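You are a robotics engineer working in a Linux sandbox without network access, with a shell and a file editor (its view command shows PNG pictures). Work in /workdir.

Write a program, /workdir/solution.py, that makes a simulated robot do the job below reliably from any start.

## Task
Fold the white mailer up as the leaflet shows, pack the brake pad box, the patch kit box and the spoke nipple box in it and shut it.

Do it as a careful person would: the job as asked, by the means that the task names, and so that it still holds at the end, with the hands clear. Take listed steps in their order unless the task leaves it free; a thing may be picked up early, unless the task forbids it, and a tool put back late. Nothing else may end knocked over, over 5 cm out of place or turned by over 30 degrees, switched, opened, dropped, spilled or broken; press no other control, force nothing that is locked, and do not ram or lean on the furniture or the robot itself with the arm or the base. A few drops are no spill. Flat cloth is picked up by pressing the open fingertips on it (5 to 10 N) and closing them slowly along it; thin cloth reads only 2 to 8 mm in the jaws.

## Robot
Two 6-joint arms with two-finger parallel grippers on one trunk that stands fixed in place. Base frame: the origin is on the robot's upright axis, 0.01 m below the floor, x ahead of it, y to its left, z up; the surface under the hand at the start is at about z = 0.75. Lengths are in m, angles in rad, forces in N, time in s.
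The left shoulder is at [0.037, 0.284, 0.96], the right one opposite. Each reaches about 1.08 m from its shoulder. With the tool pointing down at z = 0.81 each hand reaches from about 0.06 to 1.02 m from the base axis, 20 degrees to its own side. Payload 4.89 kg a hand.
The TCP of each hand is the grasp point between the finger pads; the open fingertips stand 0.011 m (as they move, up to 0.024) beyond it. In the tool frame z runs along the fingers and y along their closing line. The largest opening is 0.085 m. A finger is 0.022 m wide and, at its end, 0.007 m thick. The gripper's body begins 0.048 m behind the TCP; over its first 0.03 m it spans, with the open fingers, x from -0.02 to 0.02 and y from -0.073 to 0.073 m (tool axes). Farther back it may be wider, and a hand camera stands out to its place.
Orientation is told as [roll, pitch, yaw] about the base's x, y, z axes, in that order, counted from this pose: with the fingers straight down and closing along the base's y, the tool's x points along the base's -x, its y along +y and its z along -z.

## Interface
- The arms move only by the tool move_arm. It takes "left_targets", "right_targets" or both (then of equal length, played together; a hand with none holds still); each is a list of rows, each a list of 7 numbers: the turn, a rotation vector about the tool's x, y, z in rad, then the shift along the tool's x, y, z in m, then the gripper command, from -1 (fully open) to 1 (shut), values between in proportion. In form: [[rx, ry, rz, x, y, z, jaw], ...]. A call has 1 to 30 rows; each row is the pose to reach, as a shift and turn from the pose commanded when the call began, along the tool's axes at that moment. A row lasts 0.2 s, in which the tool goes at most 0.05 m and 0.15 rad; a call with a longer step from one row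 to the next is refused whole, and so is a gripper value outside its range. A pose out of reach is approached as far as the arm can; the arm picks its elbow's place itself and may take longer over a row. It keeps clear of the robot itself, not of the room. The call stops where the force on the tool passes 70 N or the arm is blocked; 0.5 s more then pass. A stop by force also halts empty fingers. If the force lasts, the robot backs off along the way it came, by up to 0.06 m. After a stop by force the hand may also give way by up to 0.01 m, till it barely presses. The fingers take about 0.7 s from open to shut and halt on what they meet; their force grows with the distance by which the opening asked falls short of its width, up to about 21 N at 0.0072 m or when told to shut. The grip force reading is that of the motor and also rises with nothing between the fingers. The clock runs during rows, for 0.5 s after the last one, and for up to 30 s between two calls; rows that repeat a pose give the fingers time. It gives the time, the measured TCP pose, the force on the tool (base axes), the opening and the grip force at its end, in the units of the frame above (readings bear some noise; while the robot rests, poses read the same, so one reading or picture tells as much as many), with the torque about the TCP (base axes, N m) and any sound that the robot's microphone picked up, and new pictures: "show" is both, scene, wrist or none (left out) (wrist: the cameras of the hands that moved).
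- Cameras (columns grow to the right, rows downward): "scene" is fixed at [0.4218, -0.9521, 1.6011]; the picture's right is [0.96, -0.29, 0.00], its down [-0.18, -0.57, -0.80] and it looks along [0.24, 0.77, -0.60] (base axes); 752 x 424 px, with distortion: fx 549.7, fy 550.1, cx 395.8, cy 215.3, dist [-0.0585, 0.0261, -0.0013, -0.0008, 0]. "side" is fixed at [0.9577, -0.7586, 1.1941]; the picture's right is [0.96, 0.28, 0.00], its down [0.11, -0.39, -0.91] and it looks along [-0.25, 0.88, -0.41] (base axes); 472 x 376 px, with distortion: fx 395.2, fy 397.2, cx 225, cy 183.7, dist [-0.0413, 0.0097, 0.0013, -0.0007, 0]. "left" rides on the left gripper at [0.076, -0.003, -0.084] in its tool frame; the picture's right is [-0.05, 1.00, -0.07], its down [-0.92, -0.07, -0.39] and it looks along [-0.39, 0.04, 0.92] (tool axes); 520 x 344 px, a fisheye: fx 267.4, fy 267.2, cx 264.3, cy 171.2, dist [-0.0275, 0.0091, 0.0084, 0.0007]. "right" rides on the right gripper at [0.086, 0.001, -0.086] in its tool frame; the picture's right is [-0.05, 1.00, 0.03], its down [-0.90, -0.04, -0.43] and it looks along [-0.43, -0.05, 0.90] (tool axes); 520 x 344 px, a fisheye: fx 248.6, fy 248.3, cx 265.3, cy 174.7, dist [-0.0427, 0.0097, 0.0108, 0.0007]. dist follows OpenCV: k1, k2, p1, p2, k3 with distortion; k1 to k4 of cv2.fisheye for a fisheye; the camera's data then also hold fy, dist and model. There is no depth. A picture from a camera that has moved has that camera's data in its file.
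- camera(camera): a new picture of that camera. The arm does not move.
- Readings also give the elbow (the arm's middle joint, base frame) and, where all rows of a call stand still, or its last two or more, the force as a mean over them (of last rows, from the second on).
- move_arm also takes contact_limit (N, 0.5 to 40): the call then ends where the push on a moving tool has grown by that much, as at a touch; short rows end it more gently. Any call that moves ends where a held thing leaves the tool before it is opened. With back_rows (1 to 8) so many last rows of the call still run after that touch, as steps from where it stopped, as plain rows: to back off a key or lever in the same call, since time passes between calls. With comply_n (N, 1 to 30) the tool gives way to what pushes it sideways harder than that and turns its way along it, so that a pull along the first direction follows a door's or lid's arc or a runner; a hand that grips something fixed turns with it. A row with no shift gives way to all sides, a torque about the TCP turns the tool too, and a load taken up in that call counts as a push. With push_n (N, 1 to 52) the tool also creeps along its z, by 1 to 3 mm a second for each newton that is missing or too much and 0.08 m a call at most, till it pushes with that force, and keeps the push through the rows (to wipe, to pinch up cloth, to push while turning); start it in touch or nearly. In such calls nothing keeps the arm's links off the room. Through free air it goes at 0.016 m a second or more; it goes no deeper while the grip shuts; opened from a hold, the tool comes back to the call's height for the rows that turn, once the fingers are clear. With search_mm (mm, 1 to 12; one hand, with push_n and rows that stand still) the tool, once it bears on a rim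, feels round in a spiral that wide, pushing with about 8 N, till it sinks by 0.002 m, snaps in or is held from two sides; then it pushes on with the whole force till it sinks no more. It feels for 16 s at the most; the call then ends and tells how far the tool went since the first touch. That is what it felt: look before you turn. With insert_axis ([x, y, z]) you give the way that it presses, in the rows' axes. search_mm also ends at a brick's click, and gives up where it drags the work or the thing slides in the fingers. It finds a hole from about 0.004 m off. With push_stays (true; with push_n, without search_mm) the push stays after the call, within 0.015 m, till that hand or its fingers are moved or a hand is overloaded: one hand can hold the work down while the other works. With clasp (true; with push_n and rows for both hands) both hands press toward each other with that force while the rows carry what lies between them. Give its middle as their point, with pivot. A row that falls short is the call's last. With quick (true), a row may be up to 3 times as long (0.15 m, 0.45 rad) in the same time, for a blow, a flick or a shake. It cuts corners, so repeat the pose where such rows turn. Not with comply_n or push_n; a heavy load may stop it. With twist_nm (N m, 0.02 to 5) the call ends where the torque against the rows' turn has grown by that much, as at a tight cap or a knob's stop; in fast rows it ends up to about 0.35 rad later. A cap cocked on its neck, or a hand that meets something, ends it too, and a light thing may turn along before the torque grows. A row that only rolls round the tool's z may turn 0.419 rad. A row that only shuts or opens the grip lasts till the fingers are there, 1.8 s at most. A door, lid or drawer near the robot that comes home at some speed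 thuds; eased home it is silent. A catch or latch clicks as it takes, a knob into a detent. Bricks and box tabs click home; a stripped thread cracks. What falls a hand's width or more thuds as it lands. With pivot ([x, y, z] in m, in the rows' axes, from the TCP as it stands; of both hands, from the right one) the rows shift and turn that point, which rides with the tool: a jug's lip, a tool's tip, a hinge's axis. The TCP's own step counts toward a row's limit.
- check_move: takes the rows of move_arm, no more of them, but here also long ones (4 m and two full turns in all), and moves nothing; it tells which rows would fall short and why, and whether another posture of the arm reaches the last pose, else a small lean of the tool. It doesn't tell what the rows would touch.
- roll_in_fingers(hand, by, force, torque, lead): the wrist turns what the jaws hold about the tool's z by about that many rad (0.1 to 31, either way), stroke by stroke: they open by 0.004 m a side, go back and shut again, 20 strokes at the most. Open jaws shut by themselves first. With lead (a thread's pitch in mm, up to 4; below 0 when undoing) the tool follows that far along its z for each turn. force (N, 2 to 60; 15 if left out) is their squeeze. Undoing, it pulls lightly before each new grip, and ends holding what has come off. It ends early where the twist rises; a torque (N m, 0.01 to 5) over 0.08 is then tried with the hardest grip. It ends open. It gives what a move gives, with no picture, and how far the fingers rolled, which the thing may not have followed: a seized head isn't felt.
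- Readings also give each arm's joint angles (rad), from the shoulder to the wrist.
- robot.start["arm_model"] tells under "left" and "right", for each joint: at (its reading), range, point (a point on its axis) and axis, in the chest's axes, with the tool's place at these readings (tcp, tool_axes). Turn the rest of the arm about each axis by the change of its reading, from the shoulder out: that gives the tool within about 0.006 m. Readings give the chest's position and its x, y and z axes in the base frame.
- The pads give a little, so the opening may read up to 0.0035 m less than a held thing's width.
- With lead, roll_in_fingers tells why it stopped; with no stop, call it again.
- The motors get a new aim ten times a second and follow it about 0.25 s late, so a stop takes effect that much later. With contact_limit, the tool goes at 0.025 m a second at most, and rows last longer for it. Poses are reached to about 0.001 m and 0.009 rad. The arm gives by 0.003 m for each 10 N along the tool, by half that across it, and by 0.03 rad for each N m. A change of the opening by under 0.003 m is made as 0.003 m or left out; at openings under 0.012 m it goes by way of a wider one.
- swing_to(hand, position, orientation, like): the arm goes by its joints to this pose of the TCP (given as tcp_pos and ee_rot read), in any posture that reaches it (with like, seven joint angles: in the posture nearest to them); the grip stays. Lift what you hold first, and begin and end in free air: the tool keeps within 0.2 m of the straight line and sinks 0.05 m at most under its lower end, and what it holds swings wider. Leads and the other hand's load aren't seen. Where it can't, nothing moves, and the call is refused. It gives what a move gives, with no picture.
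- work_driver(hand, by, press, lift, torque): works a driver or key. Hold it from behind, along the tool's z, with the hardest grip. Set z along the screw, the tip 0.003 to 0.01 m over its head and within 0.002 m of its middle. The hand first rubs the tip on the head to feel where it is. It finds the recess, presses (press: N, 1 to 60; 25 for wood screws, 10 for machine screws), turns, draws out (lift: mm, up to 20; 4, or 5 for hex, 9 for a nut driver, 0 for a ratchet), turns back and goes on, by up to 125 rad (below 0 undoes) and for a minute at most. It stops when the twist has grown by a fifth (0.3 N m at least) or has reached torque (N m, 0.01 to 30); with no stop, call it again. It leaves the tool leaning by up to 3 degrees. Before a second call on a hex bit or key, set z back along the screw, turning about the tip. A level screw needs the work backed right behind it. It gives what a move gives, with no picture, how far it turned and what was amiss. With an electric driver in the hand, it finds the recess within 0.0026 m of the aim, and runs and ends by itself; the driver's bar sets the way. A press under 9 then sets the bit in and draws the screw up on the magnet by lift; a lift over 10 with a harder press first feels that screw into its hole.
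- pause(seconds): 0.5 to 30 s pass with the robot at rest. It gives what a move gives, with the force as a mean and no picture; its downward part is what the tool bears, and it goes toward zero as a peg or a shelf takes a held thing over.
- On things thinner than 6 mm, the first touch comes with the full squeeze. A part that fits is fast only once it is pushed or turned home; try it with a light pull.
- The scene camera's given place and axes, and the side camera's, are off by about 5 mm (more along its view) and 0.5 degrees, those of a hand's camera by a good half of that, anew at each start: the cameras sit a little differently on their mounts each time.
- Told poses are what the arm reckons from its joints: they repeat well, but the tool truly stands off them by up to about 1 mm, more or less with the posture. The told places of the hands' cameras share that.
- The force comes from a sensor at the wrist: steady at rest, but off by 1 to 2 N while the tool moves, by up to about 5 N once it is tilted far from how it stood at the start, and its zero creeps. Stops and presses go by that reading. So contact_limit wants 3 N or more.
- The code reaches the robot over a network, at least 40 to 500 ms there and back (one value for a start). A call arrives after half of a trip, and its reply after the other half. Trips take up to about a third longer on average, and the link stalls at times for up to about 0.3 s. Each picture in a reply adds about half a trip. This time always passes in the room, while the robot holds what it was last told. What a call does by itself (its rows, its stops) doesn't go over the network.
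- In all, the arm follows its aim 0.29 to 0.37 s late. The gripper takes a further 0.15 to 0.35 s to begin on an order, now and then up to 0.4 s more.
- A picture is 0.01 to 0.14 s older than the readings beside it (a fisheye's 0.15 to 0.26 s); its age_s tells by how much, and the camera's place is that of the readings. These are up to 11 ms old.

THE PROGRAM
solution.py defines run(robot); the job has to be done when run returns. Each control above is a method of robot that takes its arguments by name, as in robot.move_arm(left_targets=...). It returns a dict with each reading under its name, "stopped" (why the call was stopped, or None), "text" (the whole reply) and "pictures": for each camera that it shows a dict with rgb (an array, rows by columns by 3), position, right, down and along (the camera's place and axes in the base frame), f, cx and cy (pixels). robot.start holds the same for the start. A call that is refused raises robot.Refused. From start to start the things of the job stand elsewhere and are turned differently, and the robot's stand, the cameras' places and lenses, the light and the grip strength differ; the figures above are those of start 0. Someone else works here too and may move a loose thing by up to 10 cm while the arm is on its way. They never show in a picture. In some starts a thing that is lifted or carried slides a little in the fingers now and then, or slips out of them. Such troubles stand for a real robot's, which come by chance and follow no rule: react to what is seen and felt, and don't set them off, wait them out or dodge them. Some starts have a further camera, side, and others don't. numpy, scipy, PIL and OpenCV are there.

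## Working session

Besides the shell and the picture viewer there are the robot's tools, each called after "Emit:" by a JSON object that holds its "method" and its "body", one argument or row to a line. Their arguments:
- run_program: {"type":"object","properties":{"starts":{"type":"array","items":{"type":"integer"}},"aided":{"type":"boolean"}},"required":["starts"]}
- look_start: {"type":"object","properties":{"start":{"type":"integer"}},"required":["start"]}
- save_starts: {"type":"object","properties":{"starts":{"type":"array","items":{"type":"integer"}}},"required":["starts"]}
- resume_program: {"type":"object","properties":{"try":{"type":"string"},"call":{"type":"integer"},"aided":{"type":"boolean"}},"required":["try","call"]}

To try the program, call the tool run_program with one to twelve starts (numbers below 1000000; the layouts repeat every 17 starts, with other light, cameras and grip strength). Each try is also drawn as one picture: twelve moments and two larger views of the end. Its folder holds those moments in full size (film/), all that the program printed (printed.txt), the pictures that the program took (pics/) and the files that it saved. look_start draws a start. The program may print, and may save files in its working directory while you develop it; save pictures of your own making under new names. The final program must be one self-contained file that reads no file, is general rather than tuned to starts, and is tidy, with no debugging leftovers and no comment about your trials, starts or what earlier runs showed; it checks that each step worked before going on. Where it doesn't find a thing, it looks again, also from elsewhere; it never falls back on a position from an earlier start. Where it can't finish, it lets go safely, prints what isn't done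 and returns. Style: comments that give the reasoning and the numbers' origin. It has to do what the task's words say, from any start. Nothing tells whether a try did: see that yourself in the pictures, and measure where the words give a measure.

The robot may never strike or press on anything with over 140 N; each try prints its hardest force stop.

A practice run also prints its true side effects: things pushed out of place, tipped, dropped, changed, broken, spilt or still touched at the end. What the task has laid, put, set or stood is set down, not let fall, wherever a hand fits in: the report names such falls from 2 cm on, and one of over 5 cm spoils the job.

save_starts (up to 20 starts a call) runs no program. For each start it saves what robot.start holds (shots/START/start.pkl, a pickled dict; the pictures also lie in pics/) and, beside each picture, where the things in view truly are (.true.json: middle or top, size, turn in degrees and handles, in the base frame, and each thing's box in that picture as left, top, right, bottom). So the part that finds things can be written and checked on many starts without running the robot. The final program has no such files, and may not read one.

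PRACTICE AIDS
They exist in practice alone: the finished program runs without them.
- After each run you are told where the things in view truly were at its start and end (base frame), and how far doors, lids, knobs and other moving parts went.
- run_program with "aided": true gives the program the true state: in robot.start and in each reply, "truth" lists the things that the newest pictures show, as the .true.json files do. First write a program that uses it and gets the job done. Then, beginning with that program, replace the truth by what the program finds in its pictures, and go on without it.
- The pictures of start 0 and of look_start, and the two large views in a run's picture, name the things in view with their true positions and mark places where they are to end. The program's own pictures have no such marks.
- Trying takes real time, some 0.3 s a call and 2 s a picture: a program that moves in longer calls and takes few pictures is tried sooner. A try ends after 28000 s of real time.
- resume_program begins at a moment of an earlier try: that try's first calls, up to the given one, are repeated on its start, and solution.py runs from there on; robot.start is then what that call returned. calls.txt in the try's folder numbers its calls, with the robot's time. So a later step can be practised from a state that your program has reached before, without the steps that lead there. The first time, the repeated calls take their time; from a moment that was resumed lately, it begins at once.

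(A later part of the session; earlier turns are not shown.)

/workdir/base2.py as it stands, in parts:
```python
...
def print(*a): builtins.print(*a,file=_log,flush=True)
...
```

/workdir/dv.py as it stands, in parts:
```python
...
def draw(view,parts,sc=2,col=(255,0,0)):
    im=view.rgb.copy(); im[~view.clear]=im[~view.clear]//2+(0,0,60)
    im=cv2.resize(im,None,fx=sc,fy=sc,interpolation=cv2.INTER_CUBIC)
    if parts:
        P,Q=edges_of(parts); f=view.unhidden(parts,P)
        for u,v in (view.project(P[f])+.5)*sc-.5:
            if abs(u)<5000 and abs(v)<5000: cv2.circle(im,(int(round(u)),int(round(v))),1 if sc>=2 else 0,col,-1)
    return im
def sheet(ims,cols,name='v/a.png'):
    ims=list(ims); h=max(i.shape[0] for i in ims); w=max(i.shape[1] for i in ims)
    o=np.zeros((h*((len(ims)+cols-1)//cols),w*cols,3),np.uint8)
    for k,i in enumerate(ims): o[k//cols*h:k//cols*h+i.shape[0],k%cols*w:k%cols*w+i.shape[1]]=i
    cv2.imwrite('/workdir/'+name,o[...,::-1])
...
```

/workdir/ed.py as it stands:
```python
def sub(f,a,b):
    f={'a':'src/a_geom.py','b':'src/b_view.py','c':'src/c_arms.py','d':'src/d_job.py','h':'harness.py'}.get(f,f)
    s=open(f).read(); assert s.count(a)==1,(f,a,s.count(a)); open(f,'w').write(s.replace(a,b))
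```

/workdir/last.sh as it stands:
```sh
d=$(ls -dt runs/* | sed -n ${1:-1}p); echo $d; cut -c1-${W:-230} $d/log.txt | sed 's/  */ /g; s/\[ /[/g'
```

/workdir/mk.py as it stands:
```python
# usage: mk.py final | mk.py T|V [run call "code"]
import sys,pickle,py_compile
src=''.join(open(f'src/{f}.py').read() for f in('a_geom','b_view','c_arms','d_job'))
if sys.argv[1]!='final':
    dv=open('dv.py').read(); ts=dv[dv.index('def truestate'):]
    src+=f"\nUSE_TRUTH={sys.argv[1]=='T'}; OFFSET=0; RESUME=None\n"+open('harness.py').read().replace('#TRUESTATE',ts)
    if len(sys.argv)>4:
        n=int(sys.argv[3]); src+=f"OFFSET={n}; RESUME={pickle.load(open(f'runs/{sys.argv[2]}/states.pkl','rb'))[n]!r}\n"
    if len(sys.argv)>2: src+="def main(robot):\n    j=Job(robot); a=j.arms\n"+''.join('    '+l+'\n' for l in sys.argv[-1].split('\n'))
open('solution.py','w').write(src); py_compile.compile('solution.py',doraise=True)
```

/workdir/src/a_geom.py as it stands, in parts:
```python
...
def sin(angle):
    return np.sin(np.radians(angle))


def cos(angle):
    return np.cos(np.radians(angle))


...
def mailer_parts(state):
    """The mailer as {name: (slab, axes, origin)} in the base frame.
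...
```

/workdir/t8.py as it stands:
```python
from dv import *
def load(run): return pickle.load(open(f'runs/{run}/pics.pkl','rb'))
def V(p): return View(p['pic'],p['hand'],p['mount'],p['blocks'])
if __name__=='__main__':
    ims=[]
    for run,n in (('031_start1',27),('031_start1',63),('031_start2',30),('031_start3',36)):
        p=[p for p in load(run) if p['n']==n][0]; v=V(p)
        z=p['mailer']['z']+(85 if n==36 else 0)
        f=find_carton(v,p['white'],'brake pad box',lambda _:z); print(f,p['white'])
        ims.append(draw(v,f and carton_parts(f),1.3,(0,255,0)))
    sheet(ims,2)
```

```bash
cd /workdir && ./lg 032_start14 270 | grep -E "close_lid|pin|LOOK|W=(8|9|16|17)"; cat > t10.py <<'E'
from t8 import *
ims=[]
for a in sys.argv[1:]:
    run,n=a.split(':'); p=[p for p in load(run) if p['n']==int(n)][0]; v=V(p)
    ims.append(draw(v,p.get('fit') and mailer_parts(p['fit']),1.3 if len(sys.argv)<6 else 1,(0,255,0)))
sheet(ims,2 if len(ims)<5 else 3)
E
python3 t10.py 032_start0:383 032_start0:364 032_start0:360 032_start0:288
```

```text
 LOOK 276 bend_flap:1166 1s q0.35 Lid=-4 T=62 d[0.5 -0.7 0.2] ERR[-0.1 -0.7 0.1] lfE:92/90 lT:87/91 lI:84/88 rbE:86/90 rI:91/87
[280] bend_wing:1191 l[45.2 84.1 116.4] F[1.7 2.8 3.8] g2.9/45 lW=85 
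[285] bend_wing:1196 l[46.4 85.6 115.6] F[3.3 3.1 0.5] g42.9/0 lW=94 white=[0 -1 3]-1/0 spoke=[1 -1 11]-1/0 
[286] bend_wing:1198 l[55.7 44.4 115. ] F[2.1 1.6 0.3] g14.7/1 Lid=-6 lW=164 
[288] bend_wing:1201 l[45.4 124. 158.1] F[3.4 0.2 0. ] g42.5/0 lW=88 
 LOOK 290 bend_wing:1202 1s q0.35 Lid=-6 lW=88 d[-0.3 -0.4 -0.1] ERR[-0.2 -0.8 0.2] lfE:92/90 lT:87/91 lI:84/88 rbE:86/90 rI:91/87
 LOOK 294 shut:1249 0s q0.37 d[-0.4 1.9 -0.1] ERR[-0.9 0.7 -0. ] lfE:92/90 lT:87/91 lI:85/88 rI:91/87
 LOOK 300 shut:1244 1s q0.38 Lid=-7 d[1.1 0.7 -0.4] ERR[-0.1 0.1 -0.4] lfE:92/90 lT:87/91 lI:85/88 rI:91/87
[304] bend_wing:1191 r[48.7 -83.1 117.1] F[3.9 -1.6 3.8] g2.9/46 rW=85 
[309] bend_wing:1196 r[49.7 -85.6 116.4] F[-0.4 2.2 -1.4] g42.0/0 rW=93 brake=[0 51 13]1/0 spoke=[2 1 11]1/0 
[310] bend_wing:1198 r[59.4 -44.4 115.5] F[-0.5 3.9 -0.7] g14.7/1 Lid=-9 rW=164 
[312] bend_wing:1201 r[51. -124.2 158.6] F[-0.2 4.3 -0.9] g42.0/0 rW=89 
 LOOK 314 bend_wing:1202 1s q0.37 Lid=-8 rW=90 d[-0.7 0.2 0.3] ERR[-0.4 -0.2 -0.1] lfE:92/90 lT:87/91 lI:85/88 rI:91/87
[316] let_go:723 l[-56.3 47.1 84.8] F[2.1 0.7 -0.9] g34.8/0 lW=86 
 LOOK 318 shut:1249 0s q0.37 d[0.4 -0.3 0.1] ERR[-0.4 -0.6 -0.1] lfE:92/90 lW:88/86 lT:87/91 lI:85/88 rI:92/87
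[320] pin:707 r[-0. -95.4 131.2] F[0. 1.4 0. ] g74.8/0 
[321] pin:708 r[0.3 -96.2 72.5] F[-0.2 2.7 0.6] g74.8/0 
[322] pin:709 r[0.8 -97. 66.7] F[-0.8 2.1 12. ] g75.7/4 
[323] close_lid:1223 l[39.6 24.8 160.3] F[-0. 0.3 0.2] g85.1/0 
[324] close_lid:1224 l[-49.4 25.2 125.7] F[1.3 0.9 1.7] g85.1/0 Lid=50 lW=88 
[325] close_lid:1226 l[-33. 25.5 123.6] F[0.2 -0.8 1.5] g51.9/1 
[326] close_lid:1228 l[-11.4 25.2 105.6] F[-4.5 -0.8 3. ] g52.4/3 Lid=52 T=114 
[327] close_lid:1229 l[-23.6 25.2 81.7] F[0.3 0.5 3.1] g53.2/4 Lid=68 T=109 
[328] close_lid:1230 l[-53.1 24.8 97.1] F[0.4 0.1 0.8] g51.9/1 T=104 patch=[3 -47 12]1/0 
[329] close_lid:1231 l[-58.3 25. 65.6] F[-0.6 0.2 2.5] g51.9/0 Lid=91 T=88 TOUCH
[331] close_lid:1233 l[-58.3 25. 84.9] F[-0.5 0.3 -0.7] g51.9/0 
[332] close_lid:1234 l[-58.8 25. 135.1] F[-0.3 -0. -0.5] g51.9/0 
 LOOK 337 shut:1256 1s q0.37 Lid=92 T=95 d[-1.2 0.9 0.6] ERR[-0.5 -0.3 -0.1] lfE:92/90 lT:87/91 lI:85/88 rI:92/87
```

View /workdir/v/a.png

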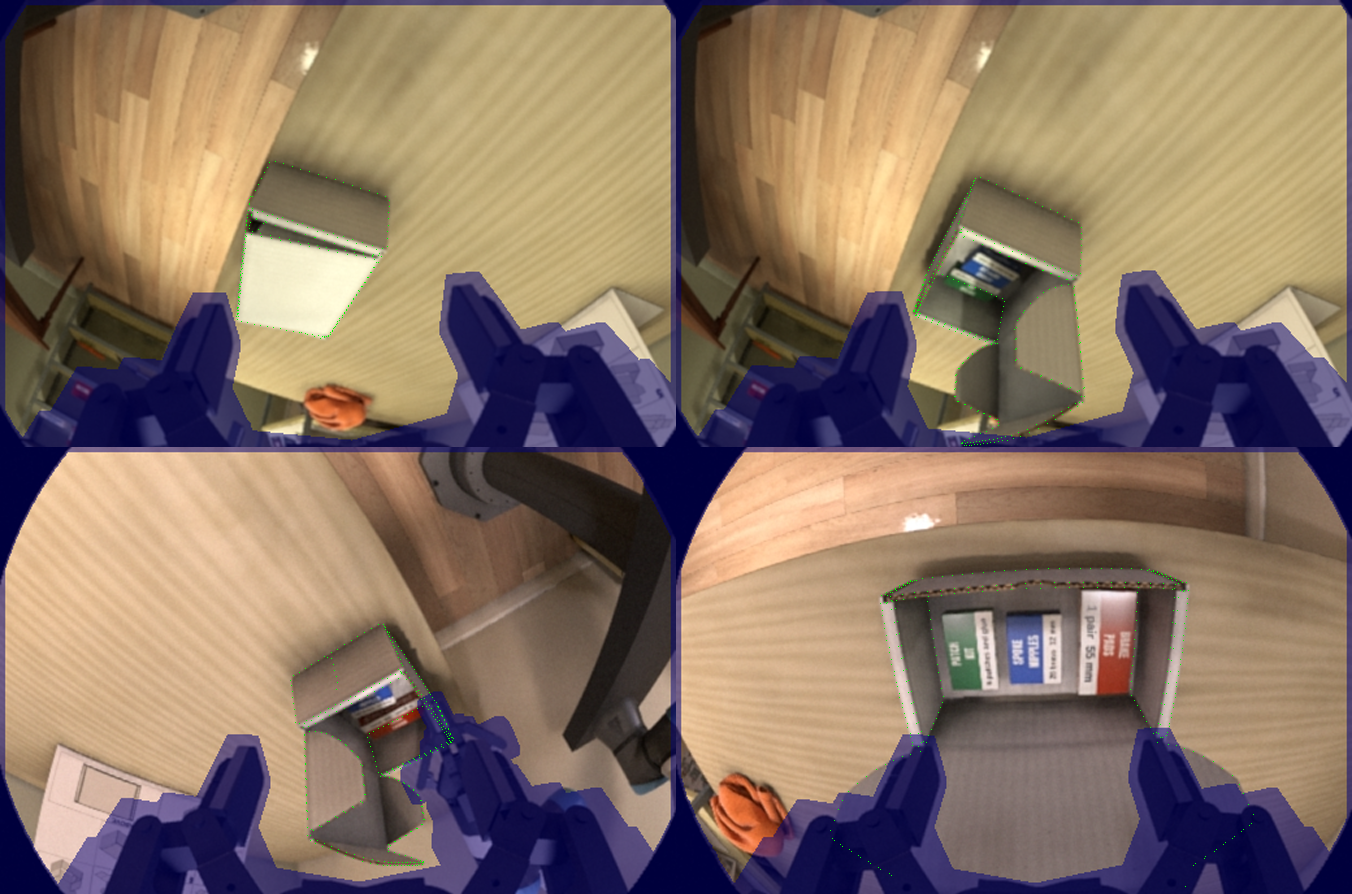

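```bash
cd /workdir && ./lg 032_start10 76; echo; ./lg 032_start7 190; echo; ./lg 032_start9 84; echo; ./lg 032_start6 30 58; for s in 10 7 9 6 14 0; do grep -c VISIONFAIL runs/032_start$s/log.txt; done
```

```text
[76] hold_front:716 r[-56.7 -22.4 37.9] F[-0. -1.4 -1.4] g2.7/72 F=90 
[77] hold_front:717 r[-56.5 -22.4 37.8] F[-0.8 -0.4 5. ] g2.7/71 
 LOOK 79 fold_tray:969 1s q0.34 F=90 B=81 Lid=-1 d[-0.5 0.2 0.4] ERR[-1.1 0.6 0.3] B:81/85 Lid:-1/-6 rfE:1/-5 rbE:-2/-13
[80] fold_ear:862 l[-11.2 200.1 171.5] F[0.2 0.1 -0.3] g51.3/0 B=84 
[81] fold_ear:862 l[-11.2 198.6 168.3] F[0.3 -0.2 -0.1] g0.0/43 
[82] fold_ear:862 l[-11.2 198.6 168.3] F[0.1 0. -0.2] g0.0/43 
[85] withdraw:1266 r[-56.1 -22. 36.1] F[-0.1 -1.3 -1.4] g18.1/0 F=86 

 LOOK 191 fold_tray:969 1s q0.36 F=90 B=89 Lid=-7 d[-1. 0.2 -0.6] ERR[0.1 -1.3 -0.3] lbE:86/90 lT:90/93
[192] roll_side:923 r[-3.4 -247. 54.7] F[-0.7 0.3 0. ] g52.0/0 rO=35 rT=7 
[193] roll_side:924 r[-2.9 -128.2 120.1] F[-1.3 -0.2 -0.8] g52.0/0 rO=83 rT=12 rI=5 
[194] roll_side:925 r[-2.1 -74.8 72.5] F[-1.5 0. 1.8] g52.0/0 rbE=90 rO=90 rT=73 rI=12 
[195] roll_side:929 r[-2.6 -82.2 15.4] F[-1.3 3.2 2.7] g30.0/1 rT=99 rI=62 
[196] roll_side:930 r[-3.1 -90. 17.2] F[-0.7 2.5 -3.3] g9.2/4 F=91 rT=72 rI=108 
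[197] roll_side:932 r[-3.1 -90.2 17.1] F[-1.9 4.9 3.5] g9.2/52 
[198] roll_side:934 r[-2.7 -90.7 17.7] F[-0.4 0. -0.5] g30.0/0 rT=78 rI=101 
[199] roll_side:935 r[-2.6 -90.6 87.8] F[-0.2 0.2 -0.6] g30.0/0 
[200] seat_side:941 r[-2.8 -86.6 79.7] F[-0.2 0.2 0. ] g0.0/44 
[201] seat_side:942 r[-2.5 -86.8 66.5] F[-2.4 2.7 19.3] g0.0/44 rT=88 rI=91 click, click 
[202] seat_side:943 r[-3.8 -87. 109.3] F[-0.3 0.4 -0.4] g0.0/43 
[203] park:638 r[-39.7 -200.2 189.2] F[0.2 2.2 -1.1] g85.2/0 Lid=-7 
 LOOK 204 roll:959 2s q0.31 rO=89 rT=88 rI=87 B=90 Lid=-8 d[0.1 -0. 0.1] ERR[0.1 -1.1 -0.3] lbE:86/90 lT:90/92 rI:87/91
[205] let_go:721 l[-55.9 21.2 35.7] F[-0.6 -0.6 -1.9] g34.8/0 
[206] let_go:723 l[-56.2 46.9 84.5] F[-0.2 -0.3 -2.2] g34.8/0 
 LOOK 208 fold_tray:973 1s q0.34 F=90 B=89 Lid=-6 d[-0.4 -0.9 0.1] ERR[-0.6 -1.7 -0.2] lbE:86/90 lT:90/92 rI:88/91
[210] survey:1027 l[-38.6 189.4 203.4] F[-0.2 -0.1 -1.6] g85.2/0 STOP the arm was blocked (forearm on somethin

[84] fold_ear:864 l[-84.9 120.3 31.9] F[-0.8 -0.6 0.9] g0.0/50 
[85] fold_ear:865 l[-35.9 59.2 37.8] F[0.7 -0.2 0.6] g0.0/50 lfE=168 
[86] fold_ear:866 l[-33.8 120.6 37.6] F[-0.1 -1.1 0.7] g0.0/50 lfE=93 
[87] fold_ear:867 l[-34.3 120.6 122.8] F[-0.6 -0.4 -0.2] g0.0/50 
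 LOOK 89 fold_ear:868 1s q0.42 B=79 Lid=-5 lfE=90 d[-0. 0.1 0. ] ERR[-0.4 0.2 -0.1] F:83/90 lfE:90/93 rfE:-3/-13 rbE:-2/-19
[90] let_go:721 r[-57.1 -20.9 37.9] F[-0.7 -1.1 1.9] g34.8/0 
[91] let_go:723 r[-57.1 -47.1 87. ] F[-1. -0.4 1.5] g34.8/0 
 LOOK 93 fold_tray:973 1s q0.38 F=88 B=78 Lid=-4 d[-0.3 -0.8 -0.2] ERR[-0.5 -0.5 -0.2] rfE:-4/-13
[94] hold_front:714 l[-57.5 74.7 111.3] F[-0.7 0.7 4.1] g40.0/0 
[95] hold_front:715 l[-57.1 21.6 37.6] F[-0.3 0.8 4.2] g40.0/0 
[96] hold_front:716 l[-56.9 21.8 38.1] F[0.5 0.8 4. ] g2.9/57 
[97] hold_front:717 l[-56.3 22.5 38.1] F[1.1 -0.3 4.6] g3.2/56 
[98] park:638 r[-39.8 -199.8 189.8] F[-0.9 -0.1 1.6] g85.2/0 white=[0 2 3]-0/0 STOP the force on the tool passed its limit a

[30] lift_edge:771 r[126.2 -94.4 172.3] F[0.6 -0.3 -0.3] g85.3/0 
[31] let_go:723 l[-20.6 -2.1 46.5] F[1.9 -1.3 1.7] g0.0/72 
 LOOK 33 lift_back:785 1s q0.53 B=-0 Lid=0 d[-0.1 0.6 0. ] ERR[0.3 -0.6 -0.1] 
[34] pin:707 l[-19.4 -25.1 68.9] F[1.7 -1.1 1.8] g0.0/72 
[35] pin:708 l[-20.5 -25.8 8.9] F[1.7 -1.2 2.1] g0.0/72 
[36] pin:709 l[-20.4 -25.6 8. ] F[-7.3 -2.7 31.6] g0.0/81 
[37] lift_edge:743 r[161.4 -96.9 72. ] F[0. -0.1 0.4] g85.3/0 
[38] lift_edge:744 r[182. -97.6 12.1] F[0.6 0.8 0.4] g85.3/0 
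[39] lift_edge:747 r[181.3 -97. 2.4] F[1. 0.5 2.3] g85.3/1 TOUCH
[40] lift_edge:755 r[176.6 -95.6 2.4] F[2.3 -0. 1.5] g85.3/0 
[41] lift_edge:761 r[176.4 -95.5 2.5] F[7.5 -0.6 0.6] g85.6/1 
[43] lift_edge:768 r[13.8 -94.1 162.9] F[1. 0.3 0.1] g85.3/0 B=3 
[44] lift_edge:769 r[117. -94.2 125.3] F[1.1 0.3 0.6] g85.3/0 
[45] lift_edge:771 r[127.4 -94.8 172.2] F[0.2 0.6 0.4] g85.3/0 
[46] let_go:723 l[-19.9 -2.7 46.6] F[1.8 -1.3 1.3] g0.0/72 white=[-1 1 5]-0/3 
 LOOK 48 lift_back:785 1s q0.51 B=-0 Lid=0 d[0.7 1.1 -0. ] ERR[0.7 0. -0.1] F:4/0 B:-0/4
[49] pin:707 l[-20.5 -25. 68.6] F[1.9 -0.6 2. ] g0.0/72 
[50] pin:708 l[-19.9 -25.2 8.9] F[1.8 -1.1 2.2] g0.0/72 white=[-1 0 2]0/0 
[51] pin:709 l[-19.8 -25.2 7.8] F[-7.2 -2.2 31.7] g0.0/80 
[52] lift_edge:743 r[162.1 -98.1 72.3] F[0.5 0.1 0.6] g85.3/0 
[53] lift_edge:744 r[182.1 -97.7 12.2] F[1.2 1.1 0.5] g85.3/0 
[54] lift_edge:747 r[181.7 -97.5 2.2] F[1.5 0.6 2.3] g85.3/0 B=1 TOUCH
[55] lift_edge:755 r[176.3 -95.6 2.3] F[2. -0.4 1. ] g85.3/0 
[56] lift_edge:761 r[176.1 -95.5 2.6] F[8.1 -0.6 0.8] g85.6/1 
[58] lift_edge:768 r[14.1 -95.7 166.2] F[2.3 -2.7 6.4] g85.6/1 B=81 Lid=13 rW=4 
0
0
0
0
0
0
```

```bash
cd /workdir && ./lg 032_start6 21 29;  ./lg 032_start6 63 100 | grep -v -E "pin:70[78]|let_go"; ls runs/032_start9/film runs/032_start7/film | head -40; grep -n "" runs/032_start9/calls.txt | sed -n 95,102p; cat runs/032_start9/printed.txt
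```

```text
[21] pin:709 l[-20.4 -25. 7.8] F[-7. -2.4 31.5] g0.0/80 
[22] lift_edge:743 r[160.9 -96.1 72.3] F[-0. 0.1 0.6] g85.3/0 
[23] lift_edge:744 r[182. -97.4 11.5] F[1.1 -0.3 0.5] g85.3/0 
[24] lift_edge:747 r[181.8 -97. 2.1] F[0.8 0. 2.3] g85.3/0 TOUCH
[25] lift_edge:755 r[176.5 -95.5 2.1] F[1.5 -0.5 1.3] g85.3/0 
[26] lift_edge:761 r[176.2 -95.3 2.1] F[7.2 -0.4 0.7] g85.3/1 
[28] lift_edge:768 r[13.5 -94.5 162.7] F[0.4 -0.4 0.6] g85.3/0 
[29] lift_edge:769 r[116. -94.9 125.3] F[-0.4 0.5 0.9] g85.3/0 
[66] pin:709 l[11. -29.6 7.6] F[-7.2 -2.6 30.3] g0.0/80 
[67] lift_front:789 r[-130.2 -70.5 189.6] F[0. -0.8 0.4] g0.0/72 
[68] lift_edge:743 r[-117.1 -29.8 70.4] F[0.6 -0.2 0.7] g0.0/72 
[69] lift_edge:744 r[-136.4 -29.6 10. ] F[-0.2 0.3 0.2] g0.0/73 
[70] lift_edge:747 r[-136.9 -30.2 -0.4] F[0.5 0.3 3.3] g0.0/72 TOUCH
[71] lift_edge:755 r[-132.8 -29.7 -0.4] F[-4.3 -0.2 3.3] g0.0/81 
[72] lift_edge:761 r[-131.3 -29.9 -0.6] F[-8.7 -0. 3.9] g0.0/81 white=[1 2 1]0/0 
[73] lift_edge:761 r[-130. -30.2 -0.4] F[-9.4 0.4 3.8] g0.0/81 
[74] lift_edge:761 r[-128. -29.8 -0.5] F[-11.9 -1.1 4.9] g0.0/81 white=[4 2 1]1/0 
[75] lift_edge:761 r[-127.9 -29.9 -0.4] F[-13.2 0.8 4.9] g0.0/81 
[76] lift_edge:768 r[-63.6 -29.3 59.3] F[0.1 -0.2 0.2] g0.0/72 
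[77] lift_edge:769 r[-102. -29.6 45.2] F[0.7 0.4 0.8] g0.0/72 
[78] lift_edge:771 r[-111.2 -29.8 92. ] F[0.6 -0.1 0.9] g0.0/72 
 LOOK 81 lift_front:792 1s q0.55 F=1 d[3.6 0.4 0.7] ERR[0.3 -1. -0.1] 
[84] pin:709 l[10.9 -30.1 7.8] F[-7.6 -2.4 30.4] g0.0/81 
[85] lift_front:789 r[-131.3 -70.7 190.3] F[1.1 0. 0.3] g0.0/72 
[86] lift_edge:743 r[-116.4 -29.2 70.2] F[0.6 0.4 0.7] g0.0/72 
[87] lift_edge:744 r[-136.5 -30.2 10.1] F[0.4 0.3 0.1] g0.0/73 
[88] lift_edge:747 r[-137. -30.1 -0.6] F[0.9 1.1 2.3] g0.0/73 TOUCH
[89] lift_edge:755 r[-132.3 -29.5 -0.7] F[-4.9 0. 2.7] g0.0/81 
[90] lift_edge:761 r[-130.7 -29.7 -0.3] F[-8.3 0.4 3.9] g0.0/81 
[91] lift_edge:761 r[-129.8 -30. -0.3] F[-9.9 0. 4.2] g0.0/81 white=[2 2 1]0/0 
[92] lift_edge:761 r[-129.2 -30. -0.5] F[-10.8 0.3 4.2] g0.0/81 
[93] lift_edge:761 r[-129.1 -30. -0.5] F[-11.9 0.4 4.5] g0.0/81 
[94] lift_edge:768 r[-63.6 -29.5 58.7] F[0.5 0.4 0.4] g0.0/72 white=[4 2 1]0/0 
[95] lift_edge:769 r[-102. -29.5 45. ] F[1.4 0.2 1. ] g0.0/73 
[96] lift_edge:771 r[-111.7 -29.6 91.6] F[1.1 0.4 -0.4] g0.0/72 
 LOOK 99 lift_front:792 0s q0.54 F=2 d[3.5 0. 0.5] ERR[0.4 -1.1 -0.1] 
runs/032_start7/film:
00_0s.png
01_25s.png
02_51s.png
03_79s.png
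04_103s.png
05_129s.png
06_162s.png
07_215s.png
08_277s.png
09_342s.png
10_426s.png
11_508s.png

runs/032_start9/film:
00_0s.png
01_17s.png
02_30s.png
03_48s.png
04_72s.png
05_94s.png
06_105s.png
07_124s.png
08_152s.png
09_192s.png
10_218s.png
11_253s.png
95:95 235.9 s move_arm
96:96 237.5 s move_arm
97:97 238.6 s move_arm
98:98 239.6 s move_arm
99:99 241.6 s move_arm
100:100 246.6 s move_arm
101:101 248.1 s move_arm
102:102 253.1 s move_arm
Stopped, because the right arm met something on its way. Not done: folding it, packing it, shutting it
```

```bash
cd /workdir && python3 - <<'E'
from dv import *
ims=[]
for s in(7,9,10,6):
    f=sorted(glob.glob(f'runs/032_start{s}/film/*'))
    ims.append(cv2.imread([x for x in f if 'end' not in x][-1 if s!=9 else -2])[...,::-1])
sheet([cv2.resize(i,(700,int(700*i.shape[0]/i.shape[1]))) for i in ims],2)
E
```

```text
(no output)
```

View /workdir/v/a.png

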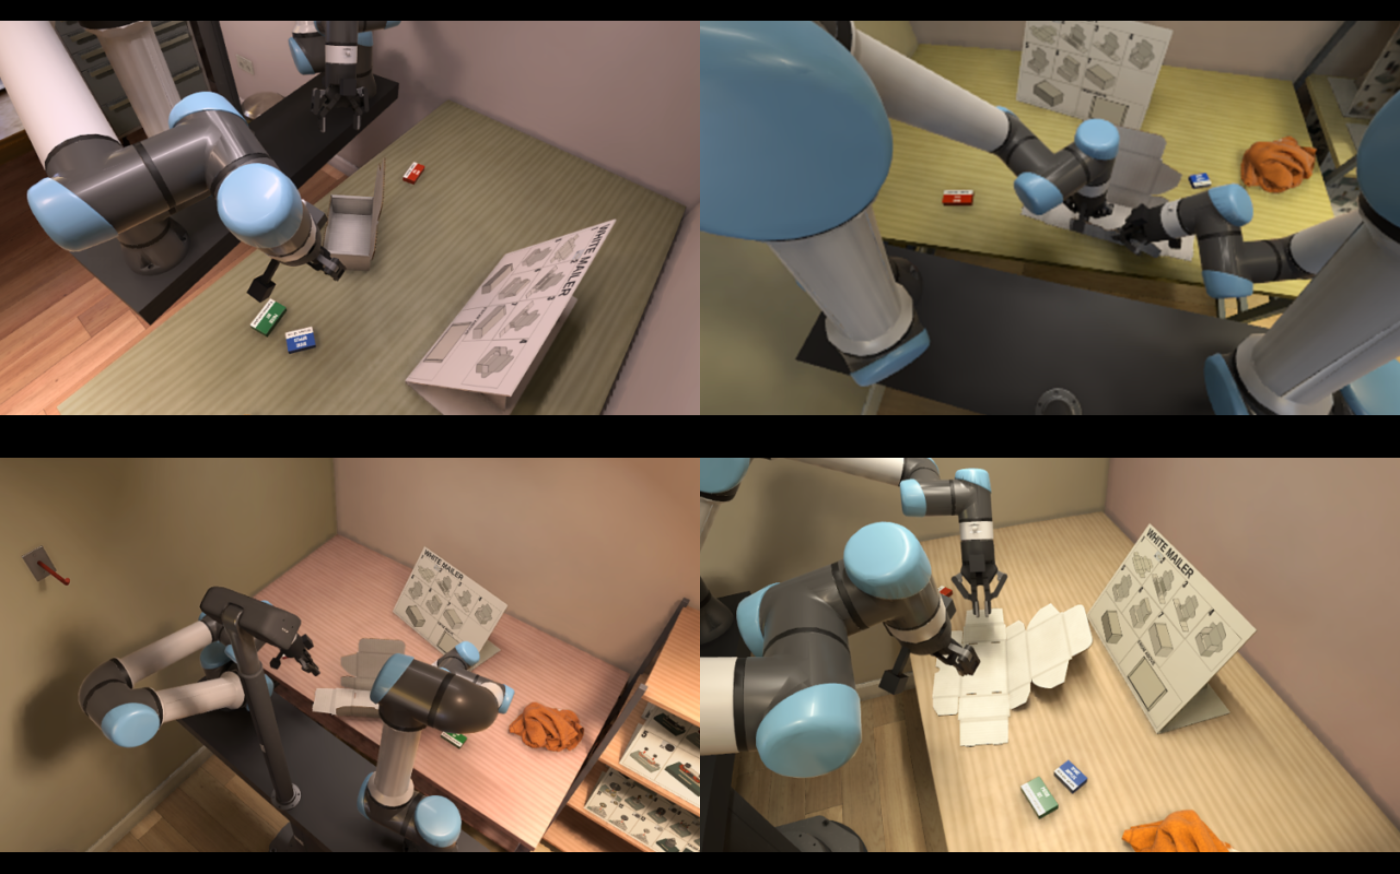

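```bash
cd /workdir && cat kin.py | head -60; python3 - <<'E'
import glob,json,numpy as np
for s in range(17):
    T={}
    for f in glob.glob(f'shots/{s}/**/*.true.json',recursive=True):
        d=json.load(open(f)); d=d if isinstance(d,list) else d.get('things',d)
        for t in d: T[t['name']]=t
    m=T.get('white mailer'); 
    if not m: print(s,list(T)[:3]); continue
    c=np.array(m['centre'])*1000; a=np.radians(m['yaw']+90); R=np.array([[np.cos(a),np.sin(a)],[-np.sin(a),np.cos(a)]])
    o=f"{s:2} {c[0]:.0f},{c[1]:.0f} y{m['yaw']+90:.0f} |"
    for k,t in T.items():
        if not k.startswith('white'): p=R@(np.array(t['centre'])[:2]*1000-c[:2]); o+=f" {k[:5]}({p[0]:.0f},{p[1]:.0f},{(t.get('yaw',0)-m['yaw'])%180-90:.0f})"
    print(o)
print(T.get('mailer leaflet'))
E
```

```text
import numpy as np
def ik(h,p,R):
    """UR posture of the start. returns q(6), points (shoulder, elbow, P4out, P4, W), reach"""
    s=1 if h=='right' else -1
    B=np.array([.06,-.42*s,.96]); z=R[:,2]; W=p-.242*z
    d=W-B; r=np.hypot(d[0],d[1]); a=np.arctan2(d[1],d[0])-s*np.arcsin(min(1,.127/r))
    e=np.array([np.cos(a),np.sin(a),0]); n=s*np.array([-e[1],e[0],0]); k=np.array([0,0,1.])
    a5=-(z@k)*e+(z@e)*k; a5/=np.linalg.norm(a5)
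    q5=np.arccos(np.clip(z@n,-1,1))
    P4=W-.1*a5; u=(P4-B)@e; v=(P4-B)@k; D=np.hypot(u,v)
    q3=np.arccos(np.clip((D*D-.425**2-.392**2)/(2*.425*.392),-1,1))
    q2=np.arctan2(u,v)-np.arctan2(.392*np.sin(q3),.425+.392*np.cos(q3))
    q4=q2+q3+np.arctan2(a5@k,a5@e)
    x0=-a5; q6=s*np.arctan2(np.cross(x0,R[:,0])@z,x0@R[:,0])
    El=B+.425*(np.sin(q2)*e+np.cos(q2)*k)
    return np.array([s*a,q2,q3,q4,q5,q6]),dict(S=B+.138*n,E2=El+.138*n,E=El,P3=P4-.127*n,P4=P4,W=W),D
if __name__=='__main__':
    from scipy.spatial.transform import Rotation as Rot
    R0=np.diag([-1.,1,-1])
    print(ik('left',np.array([0.4997, 0.0412, 1.0702]),Rot.from_euler('xyz',[0.009, -1.166, -1.583]).as_matrix()@R0)[0],[0.051, 0.072, 2.126, 2.309, 0.408, -1.452])
    print(ik('right',np.array([0.4997, -0.1497, 0.9498]),Rot.from_euler('xyz',[0.0, -0.003, -1.566]).as_matrix()@R0)[0],[0.29, 0.131, 1.944, 2.075, 1.574, 1.855])
    print(ik('right',np.array([0.8118,0.0304,0.8295]),Rot.from_euler('xyz',[0,10,15],degrees=True).as_matrix()@R0)[2])
 0 609,14 y15 | brake(35,335,26) patch(26,-317,65) spoke(192,-236,77)
 1 626,3 y-14 | brake(2,328,-83) patch(18,-289,77) spoke(98,-282,-78)
 2 648,1 y-10 | brake(-0,377,63) patch(53,-337,82) spoke(180,-259,85)
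 3 581,47 y-3 | brake(132,289,-33) patch(-16,-291,39) spoke(62,-370,65)
 4 434,-68 y-18 | brake(-114,417,30) patch(83,-241,-81) spoke(211,-181,-66) orang(389,-394,18)
 5 646,-29 y-19 | brake(-130,348,46) patch(113,-274,-84) spoke(209,-222,-76) orang(410,-393,19)
 6 734,70 y-17 | brake(-137,295,55) patch(129,-353,-62) spoke(193,-311,-52)
 7 395,-101 y32 | brake(187,251,62) patch(-163,-234,63) spoke(-85,-283,17)
 8 704,60 y-9 | brake(123,292,6) patch(-100,-279,61) spoke(10,-341,54)
 9 372,-33 y-4 | brake(-52,409,-74) patch(91,-214,-84) spoke(200,-229,-63) orang(325,-448,4) maile(433,173,84)
10 377,22 y36 | brake(227,340,-65) patch(-117,-260,54) spoke(-21,-286,49) orang(-66,-580,-36) maile(382,-249,42)
11 602,-2 y10 | brake(63,352,-83) patch(-10,-322,63) spoke(88,-334,74)
12 605,-47 y35 | brake(181,283,76) patch(-132,-216,51) spoke(-31,-327,55)
13 432,57 y-15 | brake(-129,316,-84) patch(141,-295,-75) spoke(264,-263,-41)
14 733,-20 y-4 | brake(45,304,-2) patch(87,-265,64) spoke(163,-214,75)
15 422,-29 y-3 | brake(96,266,-38) patch(-3,-346,77) spoke(101,-358,70) orang(184,-628,3)
16 600,-4 y-9 | brake(-69,323,49) patch(59,-313,-81) spoke(180,-332,-79)
None
```

```bash
cd /workdir && python3 - <<'E'
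from ed import sub
sub('h',"('STOP '+a.reading['text'].split('hand): ')[-1][:40]) if r else '')","('TOUCH' if 'changed by as much' in a.reading['text'] else 'STOP '+a.reading['text'].split('\\n')[0][:130]) if r else '')")
E
python3 mk.py T 032_start9 97 "
for i in range(6):
    r=a.move(RIGHT,[a.pose(RIGHT)],hold=1)
    log(a.reading['text'].split('\n')[0][:300],a.force(LEFT),a.reading['left_torque'],a.gap(LEFT),a.tip(LEFT),SPY.T['white mailer']['centre'],SPY.T['white mailer']['tilt'])
j.view(RIGHT); j.view(LEFT); robot.camera(camera='scene')
"
```

```text
(no output)
```

Emit:
{"method": "resume_program", "body": {
  "try": "032_start9",
  "call": 97,
  "aided": true
}}

```text
start 9: the program ran to its end; ended at 246 s after 9 calls; force stops 1, the hardest at 70 N; side effects: mailer front is still touched; picture: runs/033_start9/film.png
truly, at the start (base frame, m): white mailer middle [0.372, -0.033, 0.742], turned -94.0 degrees; brake pad box middle [0.349, 0.379, 0.749], turned 102.0 degrees; white mailer inside top [0.376, -0.033, 0.744], turned -94.0 degrees; patch kit box middle [0.448, -0.253, 0.749], turned -88.0 degrees; spoke nipple box middle [0.556, -0.275, 0.749], turned -67.0 degrees; white mailer left lid wing middle [0.556, 0.059, 0.742], turned to 0.0 degrees (shut 90.0, open 0.0); white mailer left back ear middle [0.468, 0.075, 0.742], turned to 0.0 degrees (shut 90.0, open 0.0); white mailer left inner wall middle [0.387, 0.164, 0.742], turned to 0.0 degrees (shut 90.0, open 0.0); white mailer left wall top middle [0.385, 0.129, 0.742], turned to 0.0 degrees (shut 90.0, open 0.0); orange t-shirt middle [0.665, -0.503, 0.771], its own corners (two of the hem, then the upper outer ends) [[0.586, -0.488, 0.743], [0.656, -0.532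, 0.746], [0.659, -0.589, 0.742], [0.603, -0.418, 0.742]], the middle of its top edge [0.765, -0.52, 0.75], 18% lying open; white mailer left outer wall middle [0.382, 0.093, 0.742], turned to -0.0 degrees (shut 90.0, open 0.0); white mailer right lid wing middle [0.54, -0.152, 0.742], turned to 0.0 degrees (shut 90.0, open 0.0); mailer leaflet middle [0.816, 0.109, 0.874], turned -100.0 degrees; white mailer lid middle [0.548, -0.047, 0.742], turned to -0.0 degrees (shut 90.0, open 0.0); white mailer back wall middle [0.461, -0.04, 0.742], turned to -0.0 degrees (shut 90.0, open 0.0); white mailer right back ear middle [0.45, -0.154, 0.742], turned to 0.0 degrees (shut 90.0, open 0.0)
truly, at the end (base frame, m): white mailer middle [0.374, -0.034, 0.743], turned -95.0 degrees; brake pad box middle [0.349, 0.379, 0.749], turned 102.0 degrees; white mailer inside top [0.378, -0.034, 0.744], turned -95.0 degrees; patch kit box middle [0.448, -0.253, 0.749], turned -88.0 degrees; spoke nipple box middle [0.556, -0.275, 0.749], turned -67.0 degrees; white mailer front wall middle [0.318, -0.029, 0.775], turned to 90.0 degrees (shut 90.0, open 0.0); white mailer left front ear middle [0.351, 0.057, 0.774], turned to 93.0 degrees (shut 90.0, open 0.0); white mailer left back ear middle [0.42, 0.054, 0.778], turned to 86.5 degrees (shut 90.0, open 0.0); white mailer left outer wall middle [0.385, 0.092, 0.743], turned to 0.1 degrees (shut 90.0, open 0.0); white mailer back wall middle [0.437, -0.039, 0.775], turned to 78.4 degrees (shut 90.0, open 0.0); white mailer left wall top middle [0.388, 0.127, 0.743], turned to -0.2 degrees (shut 90.0, open 0.0); white mailer right front ear middle [0.302, -0.142, 0.774], turned to -13.2 degrees (shut 90.0, open 0.0); white mailer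 lid middle [0.46, -0.041, 0.859], turned to -5.9 degrees (shut 90.0, open 0.0); white mailer left lid wing middle [0.469, 0.064, 0.859], turned to -0.0 degrees (shut 90.0, open 0.0); white mailer right outer wall middle [0.363, -0.159, 0.743], turned to 0.1 degrees (shut 90.0, open 0.0); white mailer right lid wing middle [0.451, -0.147, 0.859], turned to 0.0 degrees (shut 90.0, open 0.0)
truly, parts that move: white mailer left lid wing turns from 90 (shut) to 0 (open) degrees: 0 at the start, 0 to 0 on the way, -0 at the end; white mailer left back ear turns from 90 (shut) to 0 (open) degrees: 0 at the start, -37.7 to 156.3 on the way, 86.5 at the end; white mailer left inner wall turns from 90 (shut) to 0 (open) degrees: 0 at the start, 0 to 0.3 on the way, 0.2 at the end; white mailer left wall top turns from 90 (shut) to 0 (open) degrees: 0 at the start, -0.2 to 0 on the way, -0.2 at the end; white mailer left outer wall turns from 90 (shut) to 0 (open) degrees: -0 at the start, -0.2 to 0.1 on the way, 0.1 at the end; white mailer right lid wing turns from 90 (shut) to 0 (open) degrees: 0 at the start, -0.1 to 4.7 on the way, 0 at the end; white mailer lid turns from 90 (shut) to 0 (open) degrees: -0 at the start, -59.4 to 13.2 on the way, -5.9 at the end; white mailer back wall turns from 90 (shut) to 0 (open) degrees: -0 at the start, -0 to 88.5 on the way, 78.4 at the end
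```

```bash
cd /workdir; W=420 sh last.sh
```

```text
runs/033_start9
[98|240] main:1385 r[-39.6 -199.5 189.6] F[-0.3 -0.3 1.3] g85.2/0 F=90 B=79 Lid=-6 lfE=93 lbE=86 rfE=-13 
time: 239.8 [0.5 0. 5.3] [0.55, -0.07, 0.02] 2.9 [-56.3 22.3 38.4] [0.374, -0.034, 0.743] 0
[99|241] main:1385 r[-39.6 -199.5 189.7] F[-1.2 -0.5 1. ] g85.2/0 
time: 240.9 [1.1 -1.1 12.1] [-1.13, -0.22, 0.27] 2.9 [-56.4 22.5 38.2] [0.374, -0.034, 0.743] 0
[100|242] main:1385 r[-39.5 -199.6 189.6] F[-0.9 -0.6 0.7] g85.2/0 
time: 242.1 [-1.3 2.1 8.4] [-0.17, 0.13, -0.2] 2.9 [-56.5 22.6 38.3] [0.374, -0.034, 0.743] 0
[101|243] main:1385 r[-39.6 -199.5 189.6] F[-0.6 -0.5 0.7] g85.2/0 
time: 243.2 [0.1 -0.3 5.4] [0.4, -0.1, 0.03] 2.9 [-56.4 22.3 38.3] [0.374, -0.034, 0.743] 0
[102|244] main:1385 r[-39.5 -199.5 189.6] F[-0.9 -0.4 0.9] g85.2/0 
time: 244.4 [-0.4 1.2 6.6] [0.08, -0.06, 0.03] 2.9 [-56.4 22.3 38.2] [0.374, -0.034, 0.743] 0
[103|246] main:1385 r[-39.6 -199.6 189.6] F[-1. -0.5 1. ] g85.2/0 
time: 245.5 [0.1 3. 6.8] [0.07, -0.11, 0.04] 2.9 [-56.2 22.3 38.2] [0.374, -0.034, 0.743] 0
```

```bash
cd /workdir && grep STOP runs/032_start*/log.txt | grep -v "changed by" | cut -c1-170; python3 - <<'E'
from ed import sub
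sub('h',"'STOP '+a.reading['text'].split('\\n')[0][:130]","'STOP '+a.reading['text'][a.reading['text'].find('stopped'):].split('\\n')[0][:130]")
E
python3 mk.py T 032_start9 97 "
def probe(tag):
    F=[]
    for i in range(6):
        r=robot.move_arm(right_targets=[[0,0,0,0,0,0.0005*(-1)**i,-1]]); a.reading=r
        F.append([*r['left_contact_force'],*(10*np.array(r['left_torque']))])
    log('PROBE',tag,np.std(F,0),a.gap(LEFT),r['left_grip_force'])
probe('asis')
a.move(LEFT,[a.pose(LEFT,4*UP)],hold=1); probe('lifted')
a.move(LEFT,[a.pose(LEFT,-2*UP)],hold=1)
for y,z,g,out in((22,38,0,35),(22,38,2,35),(22,38,2.7,35),(35,45,0,35),(35,52,0,35),(30,30,0,25)):
    a.grip(LEFT,20); a.go(LEFT,[(vec(-57,y,z),tool(LEFT,out=out,spin=90),20)]); a.grip(LEFT,g); probe((y,z,g,out))
"
```

```text
runs/032_start0/log.txt:[234|501] place:1092 r[   9.8 -273.5   34.8] F[ 0.1  0.3 -0.5] g36.7/0 patch=[  22 -296    8]50/0  STOP the held thing left the tool; the comman
runs/032_start7/log.txt:[210|497] survey:1027 l[-38.6 189.4 203.4] F[-0.2 -0.1 -1.6] g85.2/0   STOP the arm was blocked (forearm on somethin
runs/032_start7/log.txt:[212|501] withdraw:1267 l[-37.2 184.1 212.9] F[-0.5 -0.1 -1.8] g85.2/0   STOP the arm was blocked (forearm on somethin
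runs/032_start9/log.txt:[75|191] hold_front:717 r[-56.3 -23.2  37.7] F[-0.6 -1.1  1.9] g2.9/57 B=85 white=[ 0 -2  3]-0/0  STOP the force on the tool passed its limit a
runs/032_start9/log.txt:[98|240] park:638 r[ -39.8 -199.8  189.8] F[-0.9 -0.1  1.6] g85.2/0 white=[0 2 3]-0/0  STOP the force on the tool passed its limit a
```

Emit:
{"method": "resume_program", "body": {
  "try": "032_start9",
  "call": 97,
  "aided": true
}}

```text
start 9: the program ran to its end; ended at 320 s after 68 calls; force stops 0; side effects: mailer front is still touched; picture: runs/034_start9/film.png
truly, at the start (base frame, m): white mailer middle [0.372, -0.033, 0.742], turned -94.0 degrees; brake pad box middle [0.349, 0.379, 0.749], turned 102.0 degrees; white mailer inside top [0.376, -0.033, 0.744], turned -94.0 degrees; patch kit box middle [0.448, -0.253, 0.749], turned -88.0 degrees; spoke nipple box middle [0.556, -0.275, 0.749], turned -67.0 degrees; white mailer left lid wing middle [0.556, 0.059, 0.742], turned to 0.0 degrees (shut 90.0, open 0.0); white mailer left back ear middle [0.468, 0.075, 0.742], turned to 0.0 degrees (shut 90.0, open 0.0); white mailer left inner wall middle [0.387, 0.164, 0.742], turned to 0.0 degrees (shut 90.0, open 0.0); white mailer left wall top middle [0.385, 0.129, 0.742], turned to 0.0 degrees (shut 90.0, open 0.0); orange t-shirt middle [0.665, -0.503, 0.771], its own corners (two of the hem, then the upper outer ends) [[0.586, -0.488, 0.743], [0.656, -0.532, 0.746], [0.659, -0.589, 0.742], [0.603, -0.418, 0.742]], the middle of its top edge [0.765, -0.52, 0.75], 18% lying open; white mailer left outer wall middle [0.382, 0.093, 0.742], turned to -0.0 degrees (shut 90.0, open 0.0); white mailer right lid wing middle [0.54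, -0.152, 0.742], turned to 0.0 degrees (shut 90.0, open 0.0); mailer leaflet middle [0.816, 0.109, 0.874], turned -100.0 degrees; white mailer lid middle [0.548, -0.047, 0.742], turned to -0.0 degrees (shut 90.0, open 0.0); white mailer back wall middle [0.461, -0.04, 0.742], turned to -0.0 degrees (shut 90.0, open 0.0); white mailer right back ear middle [0.45, -0.154, 0.742], turned to 0.0 degrees (shut 90.0, open 0.0)
truly, at the end (base frame, m): white mailer middle [0.374, -0.032, 0.743], turned -95.0 degrees; brake pad box middle [0.349, 0.379, 0.749], turned 102.0 degrees; white mailer inside top [0.378, -0.032, 0.744], turned -95.0 degrees; patch kit box middle [0.448, -0.253, 0.749], turned -88.0 degrees; spoke nipple box middle [0.556, -0.275, 0.749], turned -67.0 degrees; white mailer front wall middle [0.318, -0.027, 0.775], turned to 89.6 degrees (shut 90.0, open 0.0); white mailer left front ear middle [0.35, 0.059, 0.774], turned to 92.9 degrees (shut 90.0, open 0.0); white mailer left back ear middle [0.42, 0.056, 0.778], turned to 86.4 degrees (shut 90.0, open 0.0); white mailer left outer wall middle [0.385, 0.093, 0.743], turned to 0.1 degrees (shut 90.0, open 0.0); white mailer back wall middle [0.437, -0.037, 0.775], turned to 78.4 degrees (shut 90.0, open 0.0); white mailer left wall top middle [0.388, 0.129, 0.743], turned to -0.2 degrees (shut 90.0, open 0.0); white mailer right front ear middle [0.303, -0.141, 0.774], turned to -13.2 degrees (shut 90.0, open 0.0); white mailer lid middle [0.46, -0.039, 0.859], turned to -6.1 degrees (shut 90.0, open 0.0); white mailer left lid wing middle [0.469, 0.066, 0.859], turned to -0.0 degrees (shut 90.0, open 0.0); white mailer left inner wall middle [0.39, 0.164, 0.743], turned to 0.2 degrees (shut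 90.0, open 0.0); white mailer right outer wall middle [0.364, -0.158, 0.743], turned to 0.3 degrees (shut 90.0, open 0.0)
truly, parts that move: white mailer left lid wing turns from 90 (shut) to 0 (open) degrees: 0 at the start, 0 to 0 on the way, -0 at the end; white mailer left back ear turns from 90 (shut) to 0 (open) degrees: 0 at the start, 0 to 86.5 on the way, 86.4 at the end; white mailer left inner wall turns from 90 (shut) to 0 (open) degrees: 0 at the start, 0 to 0.2 on the way, 0.2 at the end; white mailer left wall top turns from 90 (shut) to 0 (open) degrees: 0 at the start, -0.2 to 0 on the way, -0.2 at the end; white mailer left outer wall turns from 90 (shut) to 0 (open) degrees: -0 at the start, -0 to 0.1 on the way, 0.1 at the end; white mailer right lid wing turns from 90 (shut) to 0 (open) degrees: 0 at the start, 0 to 0 on the way, 0 at the end; white mailer lid turns from 90 (shut) to 0 (open) degrees: -0 at the start, -6.1 to -0 on the way, -6.1 at the end; white mailer back wall turns from 90 (shut) to 0 (open) degrees: -0 at the start, -0 to 78.6 on the way, 78.4 at the end
```

```bash
cd /workdir; W=220 sh last.sh | grep -E "PROBE|STOP|white"
```

```text
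PROBE asis [0.6 3.3 2.7 3.3 0.6 0.6] 2.9 56.2
PROBE lifted [0.1 0.1 0.1 0.2 0.1 0.1] 2.9 56.7
[112|254] main:1394 l[-56. 22.4 38.8] F[-0.1 0.5 3.7] g20.0/0 white=[0 1 2]-0/0 
PROBE (22, 38, 0, 35) [0.2 0.5 0.2 0.4 0.1 0.3] 2.9 56.5
PROBE (22, 38, 2, 35) [0.1 0.2 0.1 0.4 0.1 0.2] 2.9 56.3
[130|277] main:1394 l[-57.3 21.9 37.6] F[-0.1 0.3 4.1] g20.0/0 white=[-1 3 2]-0/0 
PROBE (22, 38, 2.7, 35) [0.1 0.2 0.1 0.4 0.1 0.2] 2.9 56.3
PROBE (35, 45, 0, 35) [0.1 0.4 0.2 0.2 0.1 0.4] 2.9 56.4
PROBE (35, 52, 0, 35) [0.5 0.8 0.6 0.5 0.4 0.4] 2.9 56.8
[157|310] main:1394 l[-56.4 34.3 52.2] F[-0.1 0.6 3.5] g20.0/0 white=[1 3 2]-0/0 
PROBE (30, 30, 0, 25) [0.1 0.4 0.1 0.4 0.2 0.2] 2.9 56.3
```

```bash
cd /workdir
python3 mk.py T 032_start6 69 "
s=RIGHT; R=tool(s)
def F(): return SPY.T['white mailer front wall']['now']
def load(N):
    a.go(s,[(vec(-137,-30,10),R,0)]); a.feel(s,[(vec(-137,-30,-1.5),R,0)],step=3,limit=3)
    a.move(s,[a.pose(s,6*X)],step=3,hold=2)
    for _ in range(9):
        f=a.force(s); m=N+f[0]+.4*max(f[2],0)
        if m<1: break
        a.move(s,[a.pose(s,min(3,.3+m/2.5)*X)],hold=2)
    log('PROBE loaded',a.tip(s),a.force(s),a.force(-s))
for N in(11,17):
    load(N)
    for i in range(8):
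        a.move(s,[a.pose(s,1.5*UP+X*.02*(2*i+1))]); log('PROBE',a.tip(s),a.force(s),F(),round(64.7*sin(F()),1))
    a.move(s,[a.pose(s,-12*X)])
"
```

```text
(no output)
```

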